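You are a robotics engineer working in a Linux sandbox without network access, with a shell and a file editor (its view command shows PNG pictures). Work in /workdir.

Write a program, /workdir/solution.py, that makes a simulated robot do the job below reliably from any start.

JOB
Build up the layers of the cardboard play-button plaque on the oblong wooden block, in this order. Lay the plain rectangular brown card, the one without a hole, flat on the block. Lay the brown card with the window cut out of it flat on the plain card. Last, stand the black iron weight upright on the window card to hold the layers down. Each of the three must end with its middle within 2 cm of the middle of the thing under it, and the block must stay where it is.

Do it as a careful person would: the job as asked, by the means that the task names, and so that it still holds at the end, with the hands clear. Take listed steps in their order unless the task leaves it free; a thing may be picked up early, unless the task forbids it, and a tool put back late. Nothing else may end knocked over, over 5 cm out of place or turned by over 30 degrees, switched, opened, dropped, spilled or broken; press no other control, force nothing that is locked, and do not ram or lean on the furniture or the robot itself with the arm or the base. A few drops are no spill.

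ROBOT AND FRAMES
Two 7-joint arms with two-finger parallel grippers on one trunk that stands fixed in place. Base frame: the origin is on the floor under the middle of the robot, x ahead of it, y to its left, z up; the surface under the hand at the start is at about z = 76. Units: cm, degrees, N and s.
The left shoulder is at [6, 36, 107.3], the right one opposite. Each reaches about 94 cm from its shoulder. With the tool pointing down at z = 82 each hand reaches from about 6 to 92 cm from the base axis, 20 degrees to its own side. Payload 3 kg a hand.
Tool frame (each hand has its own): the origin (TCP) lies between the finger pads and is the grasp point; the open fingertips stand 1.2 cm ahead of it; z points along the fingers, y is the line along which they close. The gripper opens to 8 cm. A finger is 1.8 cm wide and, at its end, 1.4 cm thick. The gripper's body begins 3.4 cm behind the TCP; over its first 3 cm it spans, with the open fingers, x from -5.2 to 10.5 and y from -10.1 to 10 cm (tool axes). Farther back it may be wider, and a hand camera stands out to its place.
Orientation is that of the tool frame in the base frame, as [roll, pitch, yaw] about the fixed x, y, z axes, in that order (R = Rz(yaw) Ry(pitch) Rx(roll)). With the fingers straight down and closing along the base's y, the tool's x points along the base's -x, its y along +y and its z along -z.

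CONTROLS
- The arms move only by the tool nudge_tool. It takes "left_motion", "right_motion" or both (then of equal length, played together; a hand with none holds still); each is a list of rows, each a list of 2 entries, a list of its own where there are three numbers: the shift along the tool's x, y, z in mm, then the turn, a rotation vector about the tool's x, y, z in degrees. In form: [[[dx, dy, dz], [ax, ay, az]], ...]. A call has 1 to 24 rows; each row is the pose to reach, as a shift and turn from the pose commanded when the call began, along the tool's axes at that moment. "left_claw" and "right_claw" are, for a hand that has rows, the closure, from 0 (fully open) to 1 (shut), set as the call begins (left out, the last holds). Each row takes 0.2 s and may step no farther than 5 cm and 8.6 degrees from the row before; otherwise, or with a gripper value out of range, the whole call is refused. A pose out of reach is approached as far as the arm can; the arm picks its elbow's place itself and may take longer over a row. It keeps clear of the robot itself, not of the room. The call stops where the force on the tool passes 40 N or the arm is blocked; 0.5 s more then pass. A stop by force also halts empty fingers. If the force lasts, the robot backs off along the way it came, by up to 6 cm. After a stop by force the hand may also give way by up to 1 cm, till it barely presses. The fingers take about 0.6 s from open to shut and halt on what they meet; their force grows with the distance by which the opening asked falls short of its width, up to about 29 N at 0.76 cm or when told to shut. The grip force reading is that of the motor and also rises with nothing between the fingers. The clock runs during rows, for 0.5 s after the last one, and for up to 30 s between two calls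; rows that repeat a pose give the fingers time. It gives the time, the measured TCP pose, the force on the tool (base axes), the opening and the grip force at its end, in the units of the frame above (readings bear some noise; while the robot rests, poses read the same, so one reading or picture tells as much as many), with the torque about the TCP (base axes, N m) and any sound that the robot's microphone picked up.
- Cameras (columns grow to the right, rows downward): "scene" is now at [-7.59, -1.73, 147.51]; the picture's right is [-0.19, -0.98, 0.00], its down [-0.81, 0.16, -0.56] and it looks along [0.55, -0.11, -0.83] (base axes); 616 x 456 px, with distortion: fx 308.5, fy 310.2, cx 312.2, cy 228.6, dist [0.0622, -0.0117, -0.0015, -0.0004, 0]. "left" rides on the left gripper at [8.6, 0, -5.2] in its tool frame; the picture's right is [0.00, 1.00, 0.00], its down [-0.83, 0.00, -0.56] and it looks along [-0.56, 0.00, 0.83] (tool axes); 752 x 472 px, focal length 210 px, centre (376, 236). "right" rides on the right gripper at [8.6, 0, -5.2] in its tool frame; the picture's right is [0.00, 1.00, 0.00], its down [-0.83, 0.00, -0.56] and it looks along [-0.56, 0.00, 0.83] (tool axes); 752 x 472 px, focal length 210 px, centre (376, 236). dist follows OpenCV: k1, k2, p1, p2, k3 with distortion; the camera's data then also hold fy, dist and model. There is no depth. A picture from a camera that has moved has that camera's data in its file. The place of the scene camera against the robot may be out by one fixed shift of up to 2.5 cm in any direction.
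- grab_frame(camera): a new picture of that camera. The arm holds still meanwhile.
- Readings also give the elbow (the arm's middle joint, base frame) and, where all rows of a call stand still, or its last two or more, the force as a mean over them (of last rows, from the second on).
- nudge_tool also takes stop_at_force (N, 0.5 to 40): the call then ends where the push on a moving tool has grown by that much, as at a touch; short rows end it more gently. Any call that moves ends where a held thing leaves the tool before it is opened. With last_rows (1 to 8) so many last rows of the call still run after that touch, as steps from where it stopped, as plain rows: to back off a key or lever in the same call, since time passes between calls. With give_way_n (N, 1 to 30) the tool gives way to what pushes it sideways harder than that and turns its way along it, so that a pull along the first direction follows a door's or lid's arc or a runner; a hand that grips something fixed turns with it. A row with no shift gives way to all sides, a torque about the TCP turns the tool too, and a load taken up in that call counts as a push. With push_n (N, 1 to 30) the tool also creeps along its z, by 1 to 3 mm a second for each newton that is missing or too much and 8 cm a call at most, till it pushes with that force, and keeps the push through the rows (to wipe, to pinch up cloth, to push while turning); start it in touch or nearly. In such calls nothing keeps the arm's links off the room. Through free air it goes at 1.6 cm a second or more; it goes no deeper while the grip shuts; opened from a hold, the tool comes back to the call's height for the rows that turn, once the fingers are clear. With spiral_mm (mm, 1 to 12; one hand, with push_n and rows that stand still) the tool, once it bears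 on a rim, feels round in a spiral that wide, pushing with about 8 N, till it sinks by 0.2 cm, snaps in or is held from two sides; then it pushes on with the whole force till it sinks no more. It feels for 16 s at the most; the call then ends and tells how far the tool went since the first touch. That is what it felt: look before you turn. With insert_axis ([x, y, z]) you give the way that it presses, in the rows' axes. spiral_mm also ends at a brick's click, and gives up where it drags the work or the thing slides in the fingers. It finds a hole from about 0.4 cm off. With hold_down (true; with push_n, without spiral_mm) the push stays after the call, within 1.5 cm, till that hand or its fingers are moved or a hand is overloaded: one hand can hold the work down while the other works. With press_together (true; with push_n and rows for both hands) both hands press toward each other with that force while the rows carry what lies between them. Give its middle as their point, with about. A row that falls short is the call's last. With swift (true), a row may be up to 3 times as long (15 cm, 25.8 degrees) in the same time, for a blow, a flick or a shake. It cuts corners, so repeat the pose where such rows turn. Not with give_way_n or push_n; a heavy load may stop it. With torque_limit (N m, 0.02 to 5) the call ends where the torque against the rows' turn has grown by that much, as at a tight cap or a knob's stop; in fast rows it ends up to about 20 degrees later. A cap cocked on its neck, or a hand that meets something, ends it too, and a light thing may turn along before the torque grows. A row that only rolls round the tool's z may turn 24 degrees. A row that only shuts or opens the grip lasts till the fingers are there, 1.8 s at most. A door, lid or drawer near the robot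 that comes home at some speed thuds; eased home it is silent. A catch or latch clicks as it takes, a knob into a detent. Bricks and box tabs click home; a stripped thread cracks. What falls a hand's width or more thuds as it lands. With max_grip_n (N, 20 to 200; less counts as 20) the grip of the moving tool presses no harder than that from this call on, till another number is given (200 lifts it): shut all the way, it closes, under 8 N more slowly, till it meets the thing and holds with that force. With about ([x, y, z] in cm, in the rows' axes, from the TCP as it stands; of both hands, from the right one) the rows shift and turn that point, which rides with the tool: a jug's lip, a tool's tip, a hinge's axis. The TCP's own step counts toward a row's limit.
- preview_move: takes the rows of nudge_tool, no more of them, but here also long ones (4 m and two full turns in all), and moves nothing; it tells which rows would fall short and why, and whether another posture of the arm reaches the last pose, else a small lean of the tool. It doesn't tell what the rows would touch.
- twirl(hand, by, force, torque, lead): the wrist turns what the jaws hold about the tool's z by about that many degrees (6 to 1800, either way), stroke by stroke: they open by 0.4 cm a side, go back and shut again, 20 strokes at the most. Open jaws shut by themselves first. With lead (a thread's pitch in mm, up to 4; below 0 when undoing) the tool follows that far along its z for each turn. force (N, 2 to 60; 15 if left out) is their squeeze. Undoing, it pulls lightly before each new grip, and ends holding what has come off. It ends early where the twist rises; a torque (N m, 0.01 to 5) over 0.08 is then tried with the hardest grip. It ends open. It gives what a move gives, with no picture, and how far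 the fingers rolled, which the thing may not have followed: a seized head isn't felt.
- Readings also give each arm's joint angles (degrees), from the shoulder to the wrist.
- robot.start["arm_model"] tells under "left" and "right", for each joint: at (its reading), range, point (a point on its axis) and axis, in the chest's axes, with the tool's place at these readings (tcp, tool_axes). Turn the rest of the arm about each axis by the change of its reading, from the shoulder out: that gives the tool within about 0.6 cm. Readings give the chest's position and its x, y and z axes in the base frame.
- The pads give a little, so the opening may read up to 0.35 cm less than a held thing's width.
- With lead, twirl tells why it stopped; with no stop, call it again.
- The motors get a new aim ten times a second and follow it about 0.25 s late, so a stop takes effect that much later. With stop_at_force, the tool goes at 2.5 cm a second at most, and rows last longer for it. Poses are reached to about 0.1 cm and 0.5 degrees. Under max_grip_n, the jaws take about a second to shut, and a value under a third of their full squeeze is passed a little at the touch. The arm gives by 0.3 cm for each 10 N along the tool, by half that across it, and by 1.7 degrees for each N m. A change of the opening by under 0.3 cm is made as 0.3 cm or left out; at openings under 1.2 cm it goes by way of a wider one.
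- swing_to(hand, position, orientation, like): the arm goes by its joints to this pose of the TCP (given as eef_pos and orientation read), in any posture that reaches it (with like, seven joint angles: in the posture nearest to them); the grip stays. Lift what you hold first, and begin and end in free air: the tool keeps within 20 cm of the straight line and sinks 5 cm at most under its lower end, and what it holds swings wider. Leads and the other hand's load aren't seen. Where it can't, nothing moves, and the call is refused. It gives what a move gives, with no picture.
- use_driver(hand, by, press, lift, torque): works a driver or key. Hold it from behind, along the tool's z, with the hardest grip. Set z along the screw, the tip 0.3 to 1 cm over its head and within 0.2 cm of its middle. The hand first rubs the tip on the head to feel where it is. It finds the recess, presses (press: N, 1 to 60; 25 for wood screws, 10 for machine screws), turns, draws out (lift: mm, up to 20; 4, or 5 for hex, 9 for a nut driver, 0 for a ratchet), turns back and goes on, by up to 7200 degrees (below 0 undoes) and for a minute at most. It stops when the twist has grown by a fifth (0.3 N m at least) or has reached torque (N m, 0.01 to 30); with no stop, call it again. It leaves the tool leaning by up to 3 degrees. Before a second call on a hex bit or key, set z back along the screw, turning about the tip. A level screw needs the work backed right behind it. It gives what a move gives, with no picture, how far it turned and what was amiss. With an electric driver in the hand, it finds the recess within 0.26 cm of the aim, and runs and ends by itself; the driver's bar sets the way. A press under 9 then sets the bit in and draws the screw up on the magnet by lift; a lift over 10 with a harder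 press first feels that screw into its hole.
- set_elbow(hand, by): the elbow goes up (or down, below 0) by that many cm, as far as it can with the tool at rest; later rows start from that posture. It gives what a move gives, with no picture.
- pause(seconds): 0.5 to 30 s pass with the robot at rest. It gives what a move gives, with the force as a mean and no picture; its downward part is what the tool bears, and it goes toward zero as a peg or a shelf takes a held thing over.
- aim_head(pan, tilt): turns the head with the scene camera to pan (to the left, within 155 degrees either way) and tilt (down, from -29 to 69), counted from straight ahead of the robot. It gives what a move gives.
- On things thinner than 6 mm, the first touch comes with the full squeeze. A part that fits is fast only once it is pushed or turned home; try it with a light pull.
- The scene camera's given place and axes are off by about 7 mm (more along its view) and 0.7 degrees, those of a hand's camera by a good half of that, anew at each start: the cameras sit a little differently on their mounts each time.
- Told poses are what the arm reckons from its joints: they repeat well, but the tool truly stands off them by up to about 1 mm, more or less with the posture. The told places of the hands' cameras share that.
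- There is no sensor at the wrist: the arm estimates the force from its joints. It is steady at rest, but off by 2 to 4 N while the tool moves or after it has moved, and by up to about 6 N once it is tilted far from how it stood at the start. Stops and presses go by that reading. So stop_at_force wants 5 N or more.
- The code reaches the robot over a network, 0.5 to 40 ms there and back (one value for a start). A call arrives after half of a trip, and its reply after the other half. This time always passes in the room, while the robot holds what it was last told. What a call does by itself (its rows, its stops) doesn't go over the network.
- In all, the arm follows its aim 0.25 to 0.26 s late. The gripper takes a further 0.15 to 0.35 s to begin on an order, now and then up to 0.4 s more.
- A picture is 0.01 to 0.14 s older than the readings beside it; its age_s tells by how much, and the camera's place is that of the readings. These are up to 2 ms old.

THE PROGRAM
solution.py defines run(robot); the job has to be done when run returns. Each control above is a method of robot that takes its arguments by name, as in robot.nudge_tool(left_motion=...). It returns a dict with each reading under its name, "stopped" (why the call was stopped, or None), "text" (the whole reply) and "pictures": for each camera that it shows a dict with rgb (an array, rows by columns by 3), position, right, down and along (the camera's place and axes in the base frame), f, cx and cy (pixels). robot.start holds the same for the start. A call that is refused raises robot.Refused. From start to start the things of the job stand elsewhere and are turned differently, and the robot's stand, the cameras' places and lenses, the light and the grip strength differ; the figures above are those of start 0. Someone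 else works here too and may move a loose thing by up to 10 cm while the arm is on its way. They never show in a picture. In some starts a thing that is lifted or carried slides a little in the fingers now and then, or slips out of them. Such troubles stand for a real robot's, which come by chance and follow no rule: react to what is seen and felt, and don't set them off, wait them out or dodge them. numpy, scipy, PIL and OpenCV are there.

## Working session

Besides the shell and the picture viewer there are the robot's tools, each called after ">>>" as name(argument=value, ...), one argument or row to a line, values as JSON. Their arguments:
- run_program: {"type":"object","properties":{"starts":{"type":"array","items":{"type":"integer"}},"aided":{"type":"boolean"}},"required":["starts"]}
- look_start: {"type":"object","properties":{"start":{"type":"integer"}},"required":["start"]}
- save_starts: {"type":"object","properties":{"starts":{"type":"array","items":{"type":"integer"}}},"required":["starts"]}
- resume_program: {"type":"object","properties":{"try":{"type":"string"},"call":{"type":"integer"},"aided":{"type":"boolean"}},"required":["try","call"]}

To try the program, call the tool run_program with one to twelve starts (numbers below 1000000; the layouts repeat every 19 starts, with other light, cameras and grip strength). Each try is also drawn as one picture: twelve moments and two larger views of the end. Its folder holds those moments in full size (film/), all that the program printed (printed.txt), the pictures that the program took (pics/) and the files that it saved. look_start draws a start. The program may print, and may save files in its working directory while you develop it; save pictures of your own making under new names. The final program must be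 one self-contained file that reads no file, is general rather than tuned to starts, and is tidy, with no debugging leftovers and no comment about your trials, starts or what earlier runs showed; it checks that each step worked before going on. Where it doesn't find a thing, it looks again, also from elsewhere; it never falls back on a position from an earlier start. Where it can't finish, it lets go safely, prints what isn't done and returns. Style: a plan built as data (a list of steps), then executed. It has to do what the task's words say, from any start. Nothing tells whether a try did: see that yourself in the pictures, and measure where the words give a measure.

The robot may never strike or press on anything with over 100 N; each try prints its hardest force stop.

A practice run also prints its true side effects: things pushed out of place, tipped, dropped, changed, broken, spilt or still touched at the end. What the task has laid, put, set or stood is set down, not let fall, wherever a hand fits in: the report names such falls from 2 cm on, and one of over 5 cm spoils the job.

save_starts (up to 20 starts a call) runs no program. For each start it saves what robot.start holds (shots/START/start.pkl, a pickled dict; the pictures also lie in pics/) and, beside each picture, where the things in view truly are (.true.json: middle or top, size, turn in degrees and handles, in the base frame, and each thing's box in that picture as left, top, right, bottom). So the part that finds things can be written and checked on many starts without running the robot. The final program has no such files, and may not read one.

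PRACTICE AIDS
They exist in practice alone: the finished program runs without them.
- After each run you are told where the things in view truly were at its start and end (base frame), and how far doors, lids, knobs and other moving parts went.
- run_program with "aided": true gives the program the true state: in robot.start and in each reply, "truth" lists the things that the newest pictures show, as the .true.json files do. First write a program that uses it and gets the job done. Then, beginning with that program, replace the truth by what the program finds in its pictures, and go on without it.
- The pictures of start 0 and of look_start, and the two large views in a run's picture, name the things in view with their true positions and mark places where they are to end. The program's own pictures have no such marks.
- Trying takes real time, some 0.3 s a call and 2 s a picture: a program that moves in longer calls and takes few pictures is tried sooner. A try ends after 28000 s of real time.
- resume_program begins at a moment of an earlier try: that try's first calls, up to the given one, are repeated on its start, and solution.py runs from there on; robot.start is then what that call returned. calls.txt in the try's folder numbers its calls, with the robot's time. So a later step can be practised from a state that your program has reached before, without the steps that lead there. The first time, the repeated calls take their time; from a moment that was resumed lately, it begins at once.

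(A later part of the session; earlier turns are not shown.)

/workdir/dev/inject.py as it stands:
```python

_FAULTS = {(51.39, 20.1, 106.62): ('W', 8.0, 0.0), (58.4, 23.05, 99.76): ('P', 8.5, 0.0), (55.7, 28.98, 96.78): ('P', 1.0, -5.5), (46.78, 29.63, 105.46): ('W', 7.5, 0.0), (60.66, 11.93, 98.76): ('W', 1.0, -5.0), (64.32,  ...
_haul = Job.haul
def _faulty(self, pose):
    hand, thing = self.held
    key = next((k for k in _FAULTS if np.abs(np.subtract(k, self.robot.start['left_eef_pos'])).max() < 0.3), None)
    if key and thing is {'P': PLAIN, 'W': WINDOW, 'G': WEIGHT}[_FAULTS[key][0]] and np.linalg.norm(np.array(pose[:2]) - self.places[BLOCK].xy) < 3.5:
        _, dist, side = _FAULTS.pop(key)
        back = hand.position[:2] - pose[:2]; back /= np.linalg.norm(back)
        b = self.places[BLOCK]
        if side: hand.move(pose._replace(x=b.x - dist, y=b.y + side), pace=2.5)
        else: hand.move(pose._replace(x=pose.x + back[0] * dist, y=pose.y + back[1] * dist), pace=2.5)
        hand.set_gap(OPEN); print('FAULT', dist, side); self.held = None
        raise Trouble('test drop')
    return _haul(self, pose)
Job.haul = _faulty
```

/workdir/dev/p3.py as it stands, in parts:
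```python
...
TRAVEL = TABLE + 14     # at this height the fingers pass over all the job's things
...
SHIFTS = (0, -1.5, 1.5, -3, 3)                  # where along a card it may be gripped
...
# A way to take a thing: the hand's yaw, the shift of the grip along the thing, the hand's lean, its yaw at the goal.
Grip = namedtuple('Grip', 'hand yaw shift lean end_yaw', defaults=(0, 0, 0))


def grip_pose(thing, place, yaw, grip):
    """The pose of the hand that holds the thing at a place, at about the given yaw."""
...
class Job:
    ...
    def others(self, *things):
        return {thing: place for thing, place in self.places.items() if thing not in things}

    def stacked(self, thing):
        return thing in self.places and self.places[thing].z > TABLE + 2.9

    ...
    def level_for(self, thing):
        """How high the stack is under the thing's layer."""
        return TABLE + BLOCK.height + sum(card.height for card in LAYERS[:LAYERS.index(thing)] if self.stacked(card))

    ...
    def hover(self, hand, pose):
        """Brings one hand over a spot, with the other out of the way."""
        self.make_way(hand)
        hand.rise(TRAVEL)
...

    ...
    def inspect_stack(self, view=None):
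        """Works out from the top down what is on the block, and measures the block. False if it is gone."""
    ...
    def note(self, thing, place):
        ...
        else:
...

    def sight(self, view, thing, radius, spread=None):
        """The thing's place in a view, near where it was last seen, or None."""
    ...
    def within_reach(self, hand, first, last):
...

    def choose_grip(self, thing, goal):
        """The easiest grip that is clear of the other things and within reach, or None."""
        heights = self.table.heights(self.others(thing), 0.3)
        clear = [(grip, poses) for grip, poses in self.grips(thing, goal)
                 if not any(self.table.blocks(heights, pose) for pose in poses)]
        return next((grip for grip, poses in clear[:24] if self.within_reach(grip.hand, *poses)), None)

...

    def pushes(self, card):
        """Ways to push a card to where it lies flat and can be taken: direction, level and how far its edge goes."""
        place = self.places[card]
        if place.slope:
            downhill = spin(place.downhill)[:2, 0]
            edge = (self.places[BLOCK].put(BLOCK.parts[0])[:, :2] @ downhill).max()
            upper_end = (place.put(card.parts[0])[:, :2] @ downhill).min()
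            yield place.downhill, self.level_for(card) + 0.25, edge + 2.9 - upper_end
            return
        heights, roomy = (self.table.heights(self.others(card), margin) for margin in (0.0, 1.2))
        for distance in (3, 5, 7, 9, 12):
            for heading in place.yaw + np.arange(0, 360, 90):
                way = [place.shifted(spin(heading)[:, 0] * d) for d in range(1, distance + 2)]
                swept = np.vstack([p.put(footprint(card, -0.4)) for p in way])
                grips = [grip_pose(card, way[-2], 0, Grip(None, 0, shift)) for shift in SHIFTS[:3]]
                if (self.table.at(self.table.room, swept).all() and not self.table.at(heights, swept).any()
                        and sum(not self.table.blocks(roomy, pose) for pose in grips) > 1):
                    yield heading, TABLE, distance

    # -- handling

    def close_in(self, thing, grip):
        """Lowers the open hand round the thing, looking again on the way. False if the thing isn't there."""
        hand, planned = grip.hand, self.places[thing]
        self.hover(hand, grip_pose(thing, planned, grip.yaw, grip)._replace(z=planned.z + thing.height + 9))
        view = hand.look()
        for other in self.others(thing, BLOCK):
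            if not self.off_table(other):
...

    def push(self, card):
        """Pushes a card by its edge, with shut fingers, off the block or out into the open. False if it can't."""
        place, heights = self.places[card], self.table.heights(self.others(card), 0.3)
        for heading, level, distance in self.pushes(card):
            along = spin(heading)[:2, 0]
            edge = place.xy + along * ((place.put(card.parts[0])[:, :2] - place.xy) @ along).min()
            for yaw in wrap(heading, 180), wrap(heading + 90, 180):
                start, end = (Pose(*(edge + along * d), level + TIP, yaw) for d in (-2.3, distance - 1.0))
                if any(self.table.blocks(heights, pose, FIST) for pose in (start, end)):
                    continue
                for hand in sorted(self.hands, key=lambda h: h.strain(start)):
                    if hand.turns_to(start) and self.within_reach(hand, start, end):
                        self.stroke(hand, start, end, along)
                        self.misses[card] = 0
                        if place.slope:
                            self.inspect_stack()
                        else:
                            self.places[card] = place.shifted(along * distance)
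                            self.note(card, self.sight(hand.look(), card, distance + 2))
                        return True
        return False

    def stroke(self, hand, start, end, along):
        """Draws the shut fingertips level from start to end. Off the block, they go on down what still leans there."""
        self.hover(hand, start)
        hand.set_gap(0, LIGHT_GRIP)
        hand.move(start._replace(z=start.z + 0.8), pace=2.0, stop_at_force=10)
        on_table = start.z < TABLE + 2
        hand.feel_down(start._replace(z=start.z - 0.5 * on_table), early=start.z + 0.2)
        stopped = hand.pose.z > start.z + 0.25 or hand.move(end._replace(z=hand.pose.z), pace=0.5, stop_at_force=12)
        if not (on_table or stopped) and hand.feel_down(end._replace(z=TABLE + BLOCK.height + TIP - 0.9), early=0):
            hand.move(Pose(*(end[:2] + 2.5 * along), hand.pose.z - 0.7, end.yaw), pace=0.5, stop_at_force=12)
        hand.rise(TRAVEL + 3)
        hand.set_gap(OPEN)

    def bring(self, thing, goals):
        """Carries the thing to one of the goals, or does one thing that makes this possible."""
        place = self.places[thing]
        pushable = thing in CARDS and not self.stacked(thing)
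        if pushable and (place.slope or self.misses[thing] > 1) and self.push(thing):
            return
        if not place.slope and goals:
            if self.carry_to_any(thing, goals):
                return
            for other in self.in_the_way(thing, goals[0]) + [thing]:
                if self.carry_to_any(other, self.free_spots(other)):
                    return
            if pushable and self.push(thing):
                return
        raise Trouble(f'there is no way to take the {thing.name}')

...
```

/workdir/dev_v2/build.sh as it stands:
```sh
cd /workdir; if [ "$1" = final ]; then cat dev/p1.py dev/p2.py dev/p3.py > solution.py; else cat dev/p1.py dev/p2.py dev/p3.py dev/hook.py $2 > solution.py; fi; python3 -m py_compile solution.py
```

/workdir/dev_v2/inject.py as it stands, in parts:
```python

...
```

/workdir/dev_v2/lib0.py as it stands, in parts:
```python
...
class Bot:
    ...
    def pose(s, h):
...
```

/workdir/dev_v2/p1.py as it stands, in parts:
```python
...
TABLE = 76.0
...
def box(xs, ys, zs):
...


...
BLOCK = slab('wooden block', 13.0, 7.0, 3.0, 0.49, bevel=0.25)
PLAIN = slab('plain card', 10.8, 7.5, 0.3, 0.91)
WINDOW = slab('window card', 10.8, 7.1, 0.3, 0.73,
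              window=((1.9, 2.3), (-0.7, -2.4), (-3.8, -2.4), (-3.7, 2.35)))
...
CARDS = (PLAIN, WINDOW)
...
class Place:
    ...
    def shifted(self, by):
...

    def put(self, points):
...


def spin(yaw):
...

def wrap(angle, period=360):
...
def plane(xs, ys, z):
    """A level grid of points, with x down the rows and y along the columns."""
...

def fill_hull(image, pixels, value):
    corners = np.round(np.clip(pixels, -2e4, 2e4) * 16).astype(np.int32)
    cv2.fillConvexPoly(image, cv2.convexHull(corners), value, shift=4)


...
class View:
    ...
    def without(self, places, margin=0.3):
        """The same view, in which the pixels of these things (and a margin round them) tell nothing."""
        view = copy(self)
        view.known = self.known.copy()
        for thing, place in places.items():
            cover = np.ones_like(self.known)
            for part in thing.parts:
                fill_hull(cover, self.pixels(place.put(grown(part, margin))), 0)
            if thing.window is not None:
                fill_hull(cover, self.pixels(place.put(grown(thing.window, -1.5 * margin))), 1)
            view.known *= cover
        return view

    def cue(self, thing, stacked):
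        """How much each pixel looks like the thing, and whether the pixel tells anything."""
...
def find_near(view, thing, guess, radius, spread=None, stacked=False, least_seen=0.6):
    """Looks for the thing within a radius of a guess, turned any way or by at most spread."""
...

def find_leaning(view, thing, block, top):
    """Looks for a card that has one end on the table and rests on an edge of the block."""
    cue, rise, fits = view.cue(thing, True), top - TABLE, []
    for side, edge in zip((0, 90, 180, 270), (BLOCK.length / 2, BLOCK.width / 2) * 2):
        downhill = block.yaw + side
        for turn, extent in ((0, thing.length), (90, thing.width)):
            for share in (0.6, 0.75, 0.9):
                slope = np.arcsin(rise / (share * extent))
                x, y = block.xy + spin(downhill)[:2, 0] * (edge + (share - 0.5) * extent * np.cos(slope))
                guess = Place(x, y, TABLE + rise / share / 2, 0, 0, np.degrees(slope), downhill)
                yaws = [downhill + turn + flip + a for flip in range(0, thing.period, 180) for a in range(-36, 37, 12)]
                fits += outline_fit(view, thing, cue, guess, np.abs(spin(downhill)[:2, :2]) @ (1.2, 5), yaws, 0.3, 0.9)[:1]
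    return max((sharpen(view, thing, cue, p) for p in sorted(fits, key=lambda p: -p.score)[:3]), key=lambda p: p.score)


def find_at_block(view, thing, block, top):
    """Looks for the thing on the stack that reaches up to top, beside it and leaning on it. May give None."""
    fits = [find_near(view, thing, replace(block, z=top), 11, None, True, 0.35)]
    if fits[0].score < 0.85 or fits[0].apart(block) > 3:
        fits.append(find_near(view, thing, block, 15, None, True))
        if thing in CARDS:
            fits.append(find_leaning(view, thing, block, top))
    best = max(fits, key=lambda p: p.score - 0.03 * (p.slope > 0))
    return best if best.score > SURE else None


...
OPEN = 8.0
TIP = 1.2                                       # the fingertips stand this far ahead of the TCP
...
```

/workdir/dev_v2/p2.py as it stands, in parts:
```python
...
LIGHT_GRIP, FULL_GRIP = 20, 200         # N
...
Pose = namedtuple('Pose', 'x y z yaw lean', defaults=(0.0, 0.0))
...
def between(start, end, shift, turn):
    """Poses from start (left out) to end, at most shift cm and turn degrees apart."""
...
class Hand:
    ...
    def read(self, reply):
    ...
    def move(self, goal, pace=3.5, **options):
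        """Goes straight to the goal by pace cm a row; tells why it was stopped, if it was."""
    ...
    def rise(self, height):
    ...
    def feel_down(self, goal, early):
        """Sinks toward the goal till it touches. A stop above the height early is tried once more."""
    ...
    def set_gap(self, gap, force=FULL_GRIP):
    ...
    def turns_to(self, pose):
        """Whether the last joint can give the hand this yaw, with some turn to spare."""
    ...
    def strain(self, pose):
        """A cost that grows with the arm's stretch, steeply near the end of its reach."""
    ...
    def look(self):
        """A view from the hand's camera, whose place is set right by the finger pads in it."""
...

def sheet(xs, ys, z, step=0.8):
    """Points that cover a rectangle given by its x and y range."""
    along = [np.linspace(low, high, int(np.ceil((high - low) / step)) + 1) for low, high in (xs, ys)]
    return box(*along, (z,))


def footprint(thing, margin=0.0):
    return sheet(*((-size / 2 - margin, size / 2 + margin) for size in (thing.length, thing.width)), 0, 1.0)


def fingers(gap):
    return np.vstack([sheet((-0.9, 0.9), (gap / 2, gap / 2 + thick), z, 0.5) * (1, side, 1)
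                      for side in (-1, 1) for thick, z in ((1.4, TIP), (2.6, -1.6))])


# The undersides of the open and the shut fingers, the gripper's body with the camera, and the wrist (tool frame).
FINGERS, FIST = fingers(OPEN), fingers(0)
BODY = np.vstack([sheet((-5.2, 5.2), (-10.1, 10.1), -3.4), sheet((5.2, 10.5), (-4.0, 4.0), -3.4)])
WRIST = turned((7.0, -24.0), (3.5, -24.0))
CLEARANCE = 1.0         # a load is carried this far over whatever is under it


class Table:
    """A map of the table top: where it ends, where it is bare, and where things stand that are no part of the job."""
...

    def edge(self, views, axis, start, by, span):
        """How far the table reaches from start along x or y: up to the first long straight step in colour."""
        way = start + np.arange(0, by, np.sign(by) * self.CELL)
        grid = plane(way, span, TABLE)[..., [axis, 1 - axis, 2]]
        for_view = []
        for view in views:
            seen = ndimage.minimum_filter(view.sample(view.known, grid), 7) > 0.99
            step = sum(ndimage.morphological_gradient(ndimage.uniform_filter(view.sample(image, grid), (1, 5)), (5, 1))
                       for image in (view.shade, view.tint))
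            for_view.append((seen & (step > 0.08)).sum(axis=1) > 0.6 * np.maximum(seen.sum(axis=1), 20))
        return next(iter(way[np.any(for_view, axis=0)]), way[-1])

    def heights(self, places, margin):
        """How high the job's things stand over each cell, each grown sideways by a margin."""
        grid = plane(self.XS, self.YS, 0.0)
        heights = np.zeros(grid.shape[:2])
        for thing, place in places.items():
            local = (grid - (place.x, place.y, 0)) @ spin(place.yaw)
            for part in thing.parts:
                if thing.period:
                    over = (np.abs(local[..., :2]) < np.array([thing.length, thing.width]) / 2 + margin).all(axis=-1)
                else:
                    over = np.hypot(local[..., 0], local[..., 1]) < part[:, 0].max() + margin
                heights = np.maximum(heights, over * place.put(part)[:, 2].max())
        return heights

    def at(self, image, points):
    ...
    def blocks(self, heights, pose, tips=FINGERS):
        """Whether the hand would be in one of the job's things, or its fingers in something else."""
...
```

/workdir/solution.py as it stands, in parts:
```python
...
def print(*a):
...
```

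```bash
cd /workdir && python3 - <<'EOF'
def edit(p, pairs):
    s=open(p).read()
    for a,b in pairs:
        assert s.count(a)==1,(s.count(a),a); s=s.replace(a,b)
    open(p,'w').write(s)
edit('dev/p1.py', [
('''def fill_hull(image''','''def sheet(xs, ys, z, step=0.8):
    """Points that cover a rectangle given by its x and y range."""
    along = [np.linspace(low, high, int(np.ceil((high - low) / step)) + 1) for low, high in (xs, ys)]
    return box(*along, (z,))


def footprint(thing, margin=0.0):
    return sheet(*((-size / 2 - margin, size / 2 + margin) for size in (thing.length, thing.width)), 0, 1.0)


def covers(thing, place, points, margin=0.0):
    """Which of the points are over or under an oblong thing, grown sideways by a margin."""
    local = (points[..., :2] - place.xy) @ spin(place.yaw)[:2, :2]
    return (np.abs(local) < np.array([thing.length, thing.width]) / 2 + margin).all(axis=-1)


def span(thing, place, heading):
    """Where the thing begins and ends, measured along a direction."""
    along = place.put(np.vstack(thing.parts)) @ spin(heading)[:, 0]
    return along.min(), along.max()


def fill_hull(image'''),
('''def find_leaning(view, thing, block, top):''','''def find_leaning(view, thing, block):'''),
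('''    cue, rise, fits = view.cue(thing, True), top - TABLE, []
''','''    cue, rise, fits = view.cue(thing, True), BLOCK.height, []
'''),
('''(0.6, 0.75, 0.9):''','''(0.6, 0.75, 0.95):'''),
('''        fits.append(find_near(view, thing, block, 15, None, True))
        if thing in CARDS:
            fits.append(find_leaning(view, thing, block, top))
''','''        beside = find_near(view, thing, block, 15, None, True)
        if not covers(BLOCK, block, beside.put(footprint(thing)), -0.6 if thing in CARDS else -2).any():
            fits.append(beside)
        if thing in CARDS:
            fits.append(find_leaning(view, thing, block))
'''),
])
edit('dev/p2.py', [
('''def sheet(xs, ys, z, step=0.8):
    """Points that cover a rectangle given by its x and y range."""
    along = [np.linspace(low, high, int(np.ceil((high - low) / step)) + 1) for low, high in (xs, ys)]
    return box(*along, (z,))


def footprint(thing, margin=0.0):
    return sheet(*((-size / 2 - margin, size / 2 + margin) for size in (thing.length, thing.width)), 0, 1.0)


''',''),
('''            local = (grid - (place.x, place.y, 0)) @ spin(place.yaw)
            for part in thing.parts:
                if thing.period:
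                    over = (np.abs(local[..., :2]) < np.array([thing.length, thing.width]) / 2 + margin).all(axis=-1)
                else:
                    over = np.hypot(local[..., 0], local[..., 1]) < part[:, 0].max() + margin
''','''            for part in thing.parts:
                if thing.period:
                    over = covers(thing, place, grid, margin)
                else:
                    over = np.linalg.norm(grid[..., :2] - place.xy, axis=-1) < part[:, 0].max() + margin
'''),
('''    def edge(self, views, axis, start, by, span):''','''    def edge(self, views, axis, start, by, across):'''),
('''plane(way, span, TABLE)''','''plane(way, across, TABLE)'''),
])
s=open('dev/p3.py').read()
a=s.index('    def pushes(self, card):'); b=s.index('    # -- handling')
s=s[:a]+'''    def way_is_free(self, card, heading, distance):
        """Whether the card can slide this far over bare table and past the other loose things."""
        place = self.places[card]
        swept = np.vstack([place.shifted(spin(heading)[:, 0] * d).put(footprint(card, -0.4))
                           for d in np.arange(1, distance + 2)])
        ahead = {t: p for t, p in self.others(card).items() if not (place.slope and (t is BLOCK or self.stacked(t)))}
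        return self.table.at(self.table.room, swept).all() and not self.table.at(self.table.heights(ahead, 0), swept).any()

    def pushes_off_block(self, card):
        """Ways to get a leaning card flat: from behind while it juts over the stack, else along the block's edge."""
        place, block = self.places[card], self.places[BLOCK]

        def overlap(heading):
            return span(BLOCK, block, heading)[1] - span(card, place, heading)[0]

        from_behind = [Push(place.downhill, self.level_for(card) + 0.25, overlap(place.downhill) + 2.5)]
        sideways = [Push(heading, TABLE + 0.6, overlap(heading) + 1)
                    for heading in sorted((place.downhill - 90, place.downhill + 90), key=overlap)]
        sideways = [push for push in sideways if self.way_is_free(card, push.heading, push.distance)]
        return from_behind + sideways if overlap(place.downhill) > 1.3 else sideways + from_behind

    def pushes_into_open(self, card):
        """Ways to push a flat card to where there is room to take it, the shortest first."""
        place, roomy = self.places[card], self.table.heights(self.others(card), 1.2)
        for distance in (3, 5, 7, 9, 12):
            for heading in place.yaw + np.arange(0, 360, 90):
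                end = place.shifted(spin(heading)[:, 0] * distance)
                grips = [grip_pose(card, end, 0, Grip(None, 0, shift)) for shift in SHIFTS[:3]]
                if (self.way_is_free(card, heading, distance) and not self.table.at(roomy, end.put(footprint(card))).any()
                        and sum(not self.table.blocks(roomy, pose) for pose in grips) > 1):
                    yield Push(heading, TABLE, distance)

'''+s[b:]
a=s.index('    def push(self, card):'); b=s.index('    def bring(')
s=s[:a]+'''    def push(self, card):
        """Pushes a card by its edge, with shut fingers, off the block or out into the open. False if it can't."""
        place, heights = self.places[card], self.table.heights(self.others(card), 0.3)
        for heading, level, distance in self.pushes_off_block(card) if place.slope else self.pushes_into_open(card):
            along = spin(heading)[:2, 0]
            edge = place.xy + along * (span(card, place, heading)[0] - place.xy @ along)
            for yaw in wrap(heading, 180), wrap(heading + 90, 180):
                start, end = (Pose(*(edge + along * d), level + TIP, yaw) for d in (-2.3, distance - 1.0))
                if any(self.table.blocks(heights, pose, FIST) for pose in [start] + between(start, end, 2, 90)):
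                    continue
                for hand in sorted(self.hands, key=lambda h: h.strain(start)):
                    if hand.turns_to(start) and self.within_reach(hand, start, end):
                        self.stroke(hand, start, end)
                        self.misses[card] = 0
                        if place.slope:
                            self.inspect_stack()
                        else:
                            self.places[card] = place.shifted(along * distance)
                            self.note(card, self.sight(hand.look(), card, distance + 2))
                        return True
        return False

    def stroke(self, hand, start, end):
        """Draws the shut fingertips level from start to end."""
        self.hover(hand, start)
        hand.set_gap(0, LIGHT_GRIP)
        hand.move(start._replace(z=start.z + 0.8), pace=2.0, stop_at_force=10)
        on_table = start.z < TABLE + TIP + 0.1
        hand.feel_down(start._replace(z=start.z - 0.5 * on_table), early=start.z + 0.2)
        if hand.pose.z < start.z + 0.25:
            hand.move(end._replace(z=hand.pose.z), pace=0.5, stop_at_force=12)
        hand.rise(TRAVEL + 3)
        hand.set_gap(OPEN)

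'''+s[b:]
open('dev/p3.py','w').write(s)
edit('dev/p3.py', [
('''Grip = namedtuple('Grip', 'hand yaw shift lean end_yaw', defaults=(0, 0, 0))
''','''Grip = namedtuple('Grip', 'hand yaw shift lean end_yaw', defaults=(0, 0, 0))
# A way to push a card: the direction, the height of the fingertips and how far its edge goes.
Push = namedtuple('Push', 'heading level distance')
'''),
('''        heights = self.table.heights(self.others(thing), 0.3)
        clear = [(grip''','''        outline = self.places[thing].put(footprint(thing))
        if thing is WINDOW and self.stacked(PLAIN) and not self.stacked(WINDOW):
            if covers(PLAIN, self.places[PLAIN], outline, 0.4).any():       # it would lift the plain card along
                return None
        heights = self.table.heights(self.others(thing), 0.3)
        clear = [(grip'''),
])
EOF
python3 dev/mkinject.py 2:W:8 0:P:8.5 7:W:1.0:-5.0 8:W:9.5 && sh dev/build.sh dev dev/inject.py
```

```text
(no output)
```

>>> run_program(
  starts=[2,8,7,0],
  aided=true,
)

```text
start 2: the program ran to its end; ended at 267 s after 174 calls; force stops 0; side effects: none; picture: runs/012_start2/film.png
truly, at the start (base frame, cm): cardboard blank middle [54.0, -6.1, 76.1], turned -90.0 degrees; wooden plinth top [69.0, -5.0, 78.9], turned 0.0 degrees; window card middle [59.0, 20.0, 76.1], turned -90.0 degrees; top cardboard blank top [54.0, -6.1, 76.3], turned -90.0 degrees; iron weight middle [55.8, -24.1, 79.6], turned -104.0 degrees; press screw middle [80.0, -37.5, 100.0], turned to 0.0 degrees (shut 0.0, open 1800.0); wooden plinth middle [69.0, -5.0, 77.5], turned 0.0 degrees; press-out ring middle [73.8, 11.0, 77.5], turned -90.0 degrees; press yoke middle [81.5, -37.5, 87.0], slid to 0.0 (shut 0.0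, open 6.0); press platen middle [81.5, -37.5, 84.4], slid to -0.0 (shut 0.0, open 1.4)
truly, at the end (base frame, cm): cardboard blank middle [69.1, -5.0, 79.1], turned -90.0 degrees; wooden plinth top [69.0, -5.0, 78.9], turned 0.0 degrees; window card middle [69.1, -5.1, 79.4], turned -90.0 degrees; top cardboard blank top [69.1, -5.0, 79.2], turned -90.0 degrees; iron weight middle [69.1, -5.1, 83.1], turned -105.0 degrees; press screw middle [80.0, -37.5, 100.0], turned to 0.0 degrees (shut 0.0, open 1800.0)
truly, parts that move: press screw turns from 0 (shut) to 1800 (open) degrees: 0 at the start, 0 to 0 on the way, 0 at the end; press yoke slides from 0 (shut) to 60 (open) mm: 0 at the start, 0 to 0 on the way, 0 at the end; press platen slides from 0 (shut) to 14 (open) mm: -0 at the start, -0 to -0 on the way, -0 at the end; hot-melt stick slides from 0 (shut) to 64 (open) mm: 0 at the start, 0 to 0 on the way, 0 at the end; board clip turns from 0 (shut) to 28 (open) degrees: -0 at the start, -0 to -0 on the way, -0 at the end; glue gun trigger turns from 0 (shut) to 16 (open) degrees: -0 at the start, -0 to -0 on the way, -0 at the end
step: lay the plain card on the block
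step: lay the window card on the plain card
the window card has been moved
step: lay the window card on the plain card
FAULT 8.0 0.0
trouble: test drop
step: lay the window card on the plain card
step: lay the window card on the plain card
step: lay the window card on the plain card
step: lay the window card on the plain card
step: lay the window card on the plain card
step: lay the window card on the plain card
step: stand the weight on the window card
done: all three layers are in place

start 8: the program ran to its end; ended at 206 s after 139 calls; force stops 0; side effects: none; picture: runs/012_start8/film.png
truly, at the start (base frame, cm): cardboard blank middle [41.3, -16.9, 76.1], turned -90.0 degrees; wooden plinth top [59.0, -10.0, 78.9], turned 0.0 degrees; window card middle [49.0, 15.0, 76.1], turned -90.0 degrees; top cardboard blank top [41.3, -16.9, 76.3], turned -90.0 degrees; iron weight middle [37.8, -29.1, 79.6], turned 4.0 degrees; press screw middle [70.0, -42.5, 100.0], turned to 0.0 degrees (shut 0.0, open 1800.0); press-out ring middle [63.8, 6.0, 77.5], turned -90.0 degrees; wooden plinth middle [59.0, -10.0, 77.5], turned 0.0 degrees; press yoke middle [71.5, -42.5, 87.0], slid to 0.0 (shut 0.0, open 6.0); press platen middle [71.5, -42.5, 84.4], slid to -0.0 (shut 0.0, open 1.4); clipboard middle [81.0, 36.5, 76.8], turned 44.0 degrees; glue jar lid middle [82.5, -8.5, 81.7], turned -80.0 degrees; board clip middle [71.5, 46.4, 77.6], turned to -0.0 degrees (shut 0.0, open 28.0); glue jar middle [82.5, -8.5, 79.0], turned -80.0 degrees; glue brush middle [85.1, -18.5, 84.8], turned 60.0 degrees
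truly, at the end (base frame, cm): cardboard blank middle [59.2, -9.9, 79.1], turned -90.0 degrees; wooden plinth top [59.0, -10.0, 78.9], turned 0.0 degrees; window card middle [59.2, -9.8, 79.4], turned -90.0 degrees; top cardboard blank top [59.2, -9.9, 79.2], turned -90.0 degrees; iron weight middle [59.1, -9.8, 83.1], turned 2.0 degrees; press screw middle [70.0, -42.5, 100.0], turned to 0.0 degrees (shut 0.0, open 1800.0); press yoke middle [71.5, -42.5, 87.0], slid to 0.0 (shut 0.0, open 6.0); press platen middle [71.5, -42.5, 84.4], slid to -0.0 (shut 0.0, open 1.4)
truly, parts that move: press screw turns from 0 (shut) to 1800 (open) degrees: 0 at the start, 0 to 0 on the way, 0 at the end; press yoke slides from 0 (shut) to 60 (open) mm: 0 at the start, 0 to 0 on the way, 0 at the end; press platen slides from 0 (shut) to 14 (open) mm: -0 at the start, -0 to -0 on the way, -0 at the end; board clip turns from 0 (shut) to 28 (open) degrees: -0 at the start, -0 to -0 on the way, -0 at the end; glue gun trigger turns from 0 (shut) to 16 (open) degrees: -0 at the start, -0 to -0 on the way, -0 at the end
step: lay the plain card on the block
the iron weight has been moved
step: lay the plain card on the block
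step: lay the window card on the plain card
FAULT 9.5 0.0
trouble: test drop
step: lay the window card on the plain card
step: lay the window card on the plain card
step: lay the window card on the plain card
step: stand the weight on the window card
done: all three layers are in place

start 7: the program ran to its end; ended at 255 s after 169 calls; force stops 0; side effects: none; picture: runs/012_start7/film.png
truly, at the start (base frame, cm): cardboard blank middle [46.5, -15.9, 76.1], turned -90.0 degrees; wooden plinth top [64.0, -10.0, 78.9], turned 0.0 degrees; window card middle [54.0, 15.0, 76.1], turned -90.0 degrees; top cardboard blank top [46.5, -15.9, 76.3], turned -90.0 degrees; iron weight middle [52.5, -33.7, 79.6], turned -38.0 degrees; press-out ring middle [68.8, 6.0, 77.5], turned -90.0 degrees; press screw middle [75.0, -42.5, 100.0], turned to 0.0 degrees (shut 0.0, open 1800.0); wooden plinth middle [64.0, -10.0, 77.5], turned 0.0 degrees; press yoke middle [76.5, -42.5, 87.0], slid to 0.0 (shut 0.0, open 6.0); press platen middle [76.5, -42.5, 84.4], slid to -0.0 (shut 0.0, open 1.4); glue jar lid middle [87.5, -8.5, 81.7], turned -80.0 degrees; glue jar middle [87.5, -8.5, 79.0], turned -80.0 degrees; glue brush middle [90.1, -18.5, 84.8], turned 60.0 degrees; glue brush pot middle [88.5, -17.5, 80.2], turned -90.0 degrees; clipboard middle [86.0, 36.5, 76.8], turned 44.0 degrees; board clip middle [76.5, 46.4, 77.6], turned to -0.0 degrees (shut 0.0, open 28.0)
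truly, at the end (base frame, cm): cardboard blank middle [64.1, -9.9, 79.1], turned -89.0 degrees; wooden plinth top [64.0, -10.0, 78.9], turned 0.0 degrees; window card middle [64.2, -9.9, 79.4], turned -88.0 degrees; top cardboard blank top [64.1, -9.9, 79.2], turned -89.0 degrees; iron weight middle [64.3, -9.8, 83.1], turned -38.0 degrees; press screw middle [75.0, -42.5, 100.0], turned to 0.0 degrees (shut 0.0, open 1800.0); press yoke middle [76.5, -42.5, 87.0], slid to 0.0 (shut 0.0, open 6.0)
truly, parts that move: press screw turns from 0 (shut) to 1800 (open) degrees: 0 at the start, 0 to 0 on the way, 0 at the end; press yoke slides from 0 (shut) to 60 (open) mm: 0 at the start, 0 to 0 on the way, 0 at the end; press platen slides from 0 (shut) to 14 (open) mm: -0 at the start, -0 to -0 on the way, -0 at the end; board clip turns from 0 (shut) to 28 (open) degrees: -0 at the start, -0 to -0 on the way, -0 at the end; glue gun switch slides from 0 (shut) to 7 (open) mm: 0 at the start, 0 to 0 on the way, 0 at the end; glue gun trigger turns from 0 (shut) to 16 (open) degrees: -0 at the start, -0 to -0 on the way, -0 at the end; hot-melt stick slides from 0 (shut) to 64 (open) mm: 0 at the start, 0 to 0 on the way, 0 at the end
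step: lay the plain card on the block
trouble: the plain card slipped out of the fingers
step: lay the plain card on the block
step: lay the window card on the plain card
FAULT 1.0 -5.0
trouble: test drop
step: lay the window card on the plain card
step: lay the window card on the plain card
step: lay the window card on the plain card
trouble: there is no way to take the window card
step: lay the window card on the plain card
step: lay the window card on the plain card
step: stand the weight on the window card
done: all three layers are in place

start 0: the program ran to its end; ended at 161 s after 120 calls; force stops 0; side effects: none; picture: runs/012_start0/film.png
truly, at the start (base frame, cm): cardboard blank middle [44.0, -6.6, 76.1], turned -90.0 degrees; wooden plinth top [64.0, -5.0, 78.9], turned 0.0 degrees; window card middle [54.0, 20.0, 76.1], turned -90.0 degrees; top cardboard blank top [44.0, -6.6, 76.3], turned -90.0 degrees; iron weight middle [59.5, -24.6, 79.6], turned -158.0 degrees; press-out ring middle [68.8, 11.0, 77.5], turned -90.0 degrees; press screw middle [75.0, -37.5, 100.0], turned to 0.0 degrees (shut 0.0, open 1800.0); wooden plinth middle [64.0, -5.0, 77.5], turned 0.0 degrees; press yoke middle [76.5, -37.5, 87.0], slid to 0.0 (shut 0.0, open 6.0); press platen middle [76.5, -37.5, 84.4], slid to -0.0 (shut 0.0, open 1.4); board clip middle [76.5, 51.4, 77.6], turned to -0.0 degrees (shut 0.0, open 28.0); clipboard middle [86.0, 41.5, 76.8], turned 44.0 degrees; glue jar lid middle [87.5, -3.5, 81.7], turned -80.0 degrees; glue jar middle [87.5, -3.5, 79.0], turned -80.0 degrees
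truly, at the end (base frame, cm): cardboard blank middle [64.0, -5.0, 79.1], turned -90.0 degrees; wooden plinth top [64.0, -5.0, 78.9], turned 0.0 degrees; window card middle [64.1, -5.0, 79.4], turned -89.0 degrees; top cardboard blank top [64.0, -5.0, 79.2], turned -90.0 degrees; iron weight middle [64.2, -5.1, 83.1], turned -158.0 degrees; press screw middle [75.0, -37.5, 100.0], turned to 0.0 degrees (shut 0.0, open 1800.0)
truly, parts that move: press screw turns from 0 (shut) to 1800 (open) degrees: 0 at the start, 0 to 0 on the way, 0 at the end; press yoke slides from 0 (shut) to 60 (open) mm: 0 at the start, 0 to 0 on the way, 0 at the end; press platen slides from 0 (shut) to 14 (open) mm: -0 at the start, -0 to -0 on the way, -0 at the end; board clip turns from 0 (shut) to 28 (open) degrees: -0 at the start, -0 to -0 on the way, -0 at the end; glue gun trigger turns from 0 (shut) to 16 (open) degrees: -0 at the start, -0 to -0 on the way, -0 at the end; hot-melt stick slides from 0 (shut) to 64 (open) mm: 0 at the start, 0 to 0 on the way, 0 at the end
step: lay the plain card on the block
the plain card has been moved
step: lay the plain card on the block
FAULT 8.5 0.0
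trouble: test drop
step: lay the plain card on the block
step: lay the plain card on the block
step: lay the window card on the plain card
step: stand the weight on the window card
done: all three layers are in place
```

```bash
cd /workdir && for s in 2 8 7; do echo == $s; grep "FAULT" -B1 -A230 runs/012_start$s/log.txt | grep -v "^[0-9]* aim_" | grep -E "\{|>>|leaning|stop|window card.*76.0" | cut -c1-150 | awk '/weight on the window/{exit} {print}' | head -48; done
```

```text
== 2
54 nudg l t70 59.77 -5.13 81.58 yaw-0.4 Fz -0.3 gap 7.98 0.1  {'W': [60.6, -5.1, 78.3, -90.0, 24]}
>> FAULT 8.0 0.0
>> trouble: test drop
      see window card 61.26 -4.99 76.0 yaw 2.2 s 0.83
      find_leaning window card 60.95 -5.19 78.0 yaw 360.0 s 0.98 slope 22/180
>> step: lay the window card on the plain card
71 nudg r t106 61.28 -5.22 80.76 yaw0.0 Fz -0.4 gap 0.0 20.2  {'W': [58.1, -5.2, 77.7, -90.0, 17]}
      see window card 58.56 -5.09 76.0 yaw 0.8 s 0.87
      find_leaning window card 58.36 -5.19 77.6 yaw 360.0 s 0.94 slope 17/180
>> step: lay the window card on the plain card
      see window card 58.51 -5.14 76.0 yaw 0.8 s 0.87
      find_leaning window card 58.32 -5.19 77.6 yaw 360.0 s 0.93 slope 17/180
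>> step: lay the window card on the plain card
91 nudg r t146 61.29 -5.18 80.73 yaw0.1 Fz -1.9 gap 0.0 28.5  {'W': [57.9, -5.2, 77.7, -90.0, 17]}
      see window card 58.41 -5.14 76.0 yaw 0.8 s 0.90
      find_leaning window card 58.17 -5.23 77.6 yaw 360.0 s 0.94 slope 17/180
>> step: lay the window card on the plain card
102 nudg l t176 58.2 -8.42 77.75 yaw-90.0 Fz 0.1 gap 0.0 22.3  {'W': [57.1, -11.7, 76.1, -89.0, 0]}
      see window card 57.22 -11.83 76.0 yaw 0.8 s 0.97
      find_leaning window card 62.91 -10.24 78.5 yaw 195.8 s 0.17 slope 28/180
>> step: lay the window card on the plain card
      see window card 57.16 -11.89 76.0 yaw 0.8 s 0.98
116 nudg r t201 55.8 -24.18 82.81 yaw0.1 Fz -10.9 gap 3.15 35.9  {'G': [55.8, -24.2, 80.4, -104.0, 0]}
117 nudg r t202 52.93 -27.95 83.2 yaw0.2 Fz -9.9 gap 3.15 36.2  {'G': [52.9, -27.9, 80.8, -104.0, 0]}
118 nudg r t203 50.13 -27.96 83.09 yaw-0.4 Fz -8.5 gap 3.15 35.8  {'G': [50.1, -27.9, 80.7, -105.0, 0]}
120 nudg r t205 50.11 -27.99 82.03 yaw-0.3 Fz -8.7 gap 3.15 35.9 TOUCH {'G': [50.1, -28.0, 79.6, -105.0, 0]}
>> step: lay the window card on the plain card
      see window card 57.20 -11.79 76.0 yaw 1.5 s 0.99
      see window card 57.25 -11.75 76.0 yaw 1.5 s 0.99
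      see window card 57.29 -11.75 76.0 yaw 1.5 s 0.99
      see window card 57.29 -11.75 76.0 yaw 1.5 s 0.98
134 nudg r t222 57.27 -11.69 81.53 yaw1.2 Fz -0.6 gap 6.95 20.9  {'W': [57.1, -11.7, 80.4, -89.0, 0]}
135 nudg r t223 56.71 -11.1 81.55 yaw1.8 Fz -0.4 gap 6.95 21.7  {'W': [56.6, -11.1, 80.4, -89.0, 0]}
136 nudg r t224 56.63 -11.07 81.22 yaw1.8 Fz -0.8 gap 6.95 21.1  {'W': [56.5, -11.1, 80.1, -89.0, 0]}
137 nudg r t224 55.48 -9.69 81.27 yaw0.9 Fz -0.7 gap 6.95 21.2  {'W': [55.3, -9.7, 80.2, -89.0, 0]}
138 nudg r t226 55.46 -9.72 78.24 yaw1.4 Fz -0.8 gap 6.95 21.8  {'W': [55.3, -9.7, 77.1, -89.0, 0]}
139 nudg r t227 51.14 -5.06 78.27 yaw-0.2 Fz 1.4 gap 6.95 21.1  {'W': [51.0, -5.1, 77.1, -91.0, 0]}
140 nudg r t228 55.21 -5.13 78.15 yaw-0.2 Fz 1.0 gap 6.95 21.7  {'W': [55.1, -5.1, 77.1, -91.0, 0]}
141 nudg r t229 55.11 -5.13 81.3 yaw0.3 Fz -0.5 gap 6.95 21.1  {'W': [55.0, -5.1, 80.2, -90.0, 0]}
142 nudg r t229 57.2 -5.05 81.21 yaw-0.1 Fz -0.5 gap 6.95 21.9  {'W': [57.1, -5.0, 80.1, -90.0, 0]}
143 nudg r t230 57.14 -5.04 81.53 yaw-0.1 Fz 0.3 gap 6.95 21.4  {'W': [57.0, -5.0, 80.4, -90.0, 1]}
144 nudg r t232 69.22 -5.1 81.59 yaw-0.1 Fz 0.1 gap 6.95 20.8  {'W': [69.1, -5.1, 80.5, -90.0, 0]}
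146 nudg r t234 69.19 -5.09 80.51 yaw-0.1 Fz -0.3 gap 6.95 21.0 TOUCH {'W': [69.1, -5.1, 79.4, -90.0, 0]}
== 8
56 nudg l t71 49.88 -9.99 81.45 yaw-0.4 Fz 0.6 gap 7.96 0.0  {'W': [50.0, -9.9, 78.1, -90.0, 22]}
>> FAULT 9.5 0.0
>> trouble: test drop
      see window card 50.69 -9.66 76.0 yaw 2.2 s 0.87
      find_leaning window card 50.49 -9.86 77.6 yaw 359.2 s 0.99 slope 17/180
>> step: lay the window card on the plain card
73 nudg r t106 51.43 -9.83 80.74 yaw0.0 Fz -0.3 gap 0.0 21.8  {'W': [48.0, -9.9, 77.7, -90.0, 17]}
      see window card 48.69 -9.77 76.0 yaw 0.8 s 0.89
      find_leaning window card 48.40 -9.87 77.6 yaw 359.2 s 0.94 slope 17/180
>> step: lay the window card on the plain card
84 nudg l t136 48.42 -6.64 77.74 yaw-90.0 Fz 1.4 gap 0.0 28.8  {'W': [47.1, -4.1, 76.1, -91.0, 0]}
      see window card 47.38 -4.01 76.0 yaw -0.8 s 0.97
      find_leaning window card 47.30 -4.81 77.6 yaw 349.5 s 0.74 slope 17/180
>> step: lay the window card on the plain card
      see window card 47.38 -4.11 76.0 yaw -0.8 s 0.99
      see window card 47.38 -4.16 76.0 yaw -0.8 s 0.99
      see window card 47.38 -4.11 76.0 yaw -0.8 s 0.99
      see window card 47.34 -4.16 76.0 yaw -1.5 s 0.99
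100 nudg r t164 47.35 -3.97 81.2 yaw-0.6 Fz -1.3 gap 6.96 18.2  {'W': [47.1, -3.9, 80.1, -91.0, 0]}
101 nudg r t165 46.16 -5.27 81.29 yaw-0.7 Fz -0.6 gap 6.96 17.6  {'W': [45.9, -5.3, 80.2, -91.0, 0]}
102 nudg r t166 46.08 -5.39 78.22 yaw-0.6 Fz 0.4 gap 6.96 18.0  {'W': [45.8, -5.4, 77.1, -91.0, 0]}
103 nudg r t167 41.47 -9.91 78.27 yaw-0.1 Fz -0.6 gap 6.96 17.8  {'W': [41.2, -9.9, 77.2, -90.0, 0]}
104 nudg r t168 45.5 -9.89 78.16 yaw0.4 Fz -0.6 gap 6.96 18.0  {'W': [45.2, -9.9, 77.1, -90.0, 0]}
105 nudg r t168 45.45 -9.92 81.25 yaw-0.1 Fz -1.5 gap 6.96 17.6  {'W': [45.2, -9.9, 80.1, -90.0, 0]}
106 nudg r t169 46.55 -9.92 81.25 yaw-0.1 Fz 0.6 gap 6.96 17.8  {'W': [46.3, -9.9, 80.1, -90.0, 0]}
107 nudg r t170 46.47 -9.9 81.52 yaw-0.1 Fz -1.7 gap 6.96 18.3  {'W': [46.2, -9.9, 80.4, -90.0, 0]}
108 nudg r t172 59.47 -9.91 81.57 yaw-0.1 Fz -0.3 gap 6.96 18.0  {'W': [59.2, -9.9, 80.5, -90.0, 0]}
110 nudg r t174 59.48 -9.8 80.5 yaw-0.1 Fz 0.5 gap 6.96 18.1 TOUCH {'W': [59.2, -9.8, 79.4, -90.0, 0]}
== 7
72 nudg r t92 63.13 -14.92 81.52 yaw0.4 Fz -0.5 gap 7.94 0.1  {'W': [62.8, -15.5, 78.1, -90.0, 35]}
>> FAULT 1.0 -5.0
>> trouble: test drop
      see window card 63.35 -16.60 76.0 yaw -3.2 s 0.04
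      find_leaning window card 62.90 -15.36 78.0 yaw 360.0 s 0.90 slope 34/270
>> step: lay the window card on the plain card
88 nudg l t120 62.8 -14.77 80.69 yaw-90.4 Fz 0.2 gap 0.0 0.0  {'W': [62.7, -16.6, 77.8, -90.0, 28]}
      see window card 64.81 -11.64 76.0 yaw -180.8 s 0.19
      find_leaning window card 62.70 -16.32 78.0 yaw 359.2 s 0.91 slope 34/270
>> step: lay the window card on the plain card
100 nudg l t155 62.72 -14.79 80.75 yaw-90.1 Fz -1.8 gap 0.0 2.1  {'W': [62.7, -17.1, 76.1, -89.0, 0]}
      see window card 62.77 -16.93 76.0 yaw 0.8 s 0.82
      find_leaning window card 62.30 -16.82 77.6 yaw 359.2 s 0.63 slope 26/270
>> step: lay the window card on the plain card
>> trouble: there is no way to take the window card
      agree window card 62.90 -17.10 76.0 yaw 0.8 s 0.94
>> step: lay the window card on the plain card
120 nudg r t197 60.71 -17.07 77.2 yaw0.5 Fz -0.7 gap 0.0 0.1  {'W': [54.4, -17.2, 76.1, -89.0, 0]}
121 nudg r t199 57.34 -17.16 77.19 yaw0.5 Fz -2.2 gap 0.0 0.0  {'W': [51.1, -17.3, 76.1, -89.0, 0]}
122 nudg r t200 57.28 -17.15 92.91 yaw0.5 Fz -1.3 gap 0.0 0.0  {'W': [51.0, -17.3, 76.1, -89.0, 0]}
      see window card 51.15 -17.26 76.0 yaw 0.8 s 0.99
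>> step: lay the window card on the plain card
      see window card 51.05 -17.26 76.0 yaw 0.8 s 0.98
      see window card 51.01 -17.30 76.0 yaw 0.0 s 0.99
      see window card 51.01 -17.30 76.0 yaw 0.0 s 0.97
      see window card 51.01 -17.30 76.0 yaw 0.8 s 0.97
134 nudg r t215 51.06 -17.26 77.19 yaw-0.4 Fz -1.3 gap 6.96 17.7  {'W': [51.0, -17.2, 76.1, -89.0, 0]}
135 nudg r t216 50.96 -17.34 81.19 yaw-0.4 Fz -1.4 gap 6.96 18.6  {'W': [50.9, -17.3, 80.1, -89.0, 0]}
136 nudg r t217 49.23 -9.92 81.17 yaw1.0 Fz -2.4 gap 6.96 18.0  {'W': [49.2, -9.9, 80.1, -88.0, 0]}
137 nudg r t218 52.18 -10.02 81.17 yaw0.6 Fz -1.7 gap 6.96 18.0  {'W': [52.1, -10.0, 80.1, -88.0, 0]}
138 nudg r t219 52.18 -10.04 81.45 yaw0.6 Fz -1.6 gap 6.96 17.9  {'W': [52.1, -10.0, 80.4, -88.0, 0]}
139 nudg r t220 64.2 -9.93 81.47 yaw0.7 Fz -1.5 gap 6.96 17.8  {'W': [64.1, -9.9, 80.4, -88.0, 0]}
141 nudg r t222 64.22 -9.92 80.41 yaw0.7 Fz -0.5 gap 6.96 18.0 TOUCH {'W': [64.2, -9.9, 79.4, -88.0, 0]}
```

```bash
cd /workdir && sed -i 's/if overlap(place.downhill) > 1.3 else/if overlap(place.downhill) > 2 else/' dev/p3.py && ls -d runs/*/ | wc -l && grep -h -E "slipped|sunk" runs/*/printed.txt | sort | uniq -c; grep -l -E "weight (slipped|has sunk)" runs/*/printed.txt; for f in $(grep -l -E "weight (slipped|has sunk)" runs/*/printed.txt); do grep -B5 -A1 -E "weight (slipped|has sunk)" $(dirname $f)/log.txt | cut -c1-170; done
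```

```text
41
      1 trouble: the iron weight slipped out of the fingers
      3 trouble: the plain card slipped out of the fingers
      4 trouble: the window card slipped out of the fingers
runs/009_start14/printed.txt
66 nudg r t85 59.59 -25.84 82.03 yaw0.2 Fz 1.1 gap 7.99 0.0  
      see iron weight 59.60 -25.91 76.0 yaw 0.0 s 0.94
68 nudg r t88 59.59 -25.88 82.01 yaw-0.2 Fz 2.2 gap 3.12 39.4  
69 nudg r t89 59.65 -25.97 83.06 yaw-0.1 Fz -11.2 gap 3.12 38.4  {'G': [59.6, -26.0, 80.7, 118.0, 0]}
70 nudg r t90 67.56 -15.21 82.97 yaw0.2 Fz 0.2 gap 0.0 29.9 ): the held thing left the tool; the commanded pose is now the measured one {'G': [63.2, -19.7, 79.6, 122.0, 0
>> trouble: the iron weight slipped out of the fingers
71 nudg r t93 67.57 -15.18 82.97 yaw0.2 Fz 0.8 gap 7.97 0.0  
```

```bash
cd /workdir && sh dev/build.sh final && awk 'length>120{print FILENAME":"FNR": "length": "$0}' dev/p1.py dev/p2.py dev/p3.py; python3 -m pyflakes solution.py 2>&1 | head; python3 - <<'EOF'
import ast,re,collections
s=open('/workdir/solution.py').read(); t=ast.parse(s)
names=[n.name for n in ast.walk(t) if isinstance(n,(ast.FunctionDef,ast.ClassDef))]+[x.id for n in t.body if isinstance(n,ast.Assign) for tg in n.targets for x in ast.walk(tg) if isinstance(x,ast.Name)]+[n.attr for n in ast.walk(t) if isinstance(n,ast.Attribute) and isinstance(n.ctx,ast.Store)]
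print([n for n in set(names) if len(re.findall(r'\b'+n+r'\b',s))<2])
for f in ast.walk(t):
    if isinstance(f,ast.FunctionDef):
        used={x.id for x in ast.walk(f) if isinstance(x,ast.Name)}
        un=[a.arg for a in f.args.args if a.arg not in used]
        if un: print(f.name,un)
EOF
```

```text
dev/p1.py:317: 121:     return max((outline_fit(view, thing, cue, replace(guess, z=guess.z - sag), (2.5, 2.5), yaws, 0.15, 0.7, 0.25, 0.4)[0]
dev/p1.py:332: 123:                 fits += outline_fit(view, thing, cue, guess, np.abs(spin(downhill)[:2, :2]) @ (1.2, 5), yaws, 0.3, 0.9)[:1]
dev/p2.py:244: 121:         spots = Place(end.x, end.y, 0, wrap(block.yaw, 180)).put(box(np.arange(-30, 10, 3), np.arange(-36, 37, 3), (0,)))
dev/p3.py:224: 123:         return self.table.at(self.table.room, swept).all() and not self.table.at(self.table.heights(ahead, 0), swept).any()
dev/p3.py:246: 122:                 if (self.way_is_free(card, heading, distance) and not self.table.at(roomy, end.put(footprint(card))).any()
python3.13: No module named pyflakes
['run']
park ['self']
```

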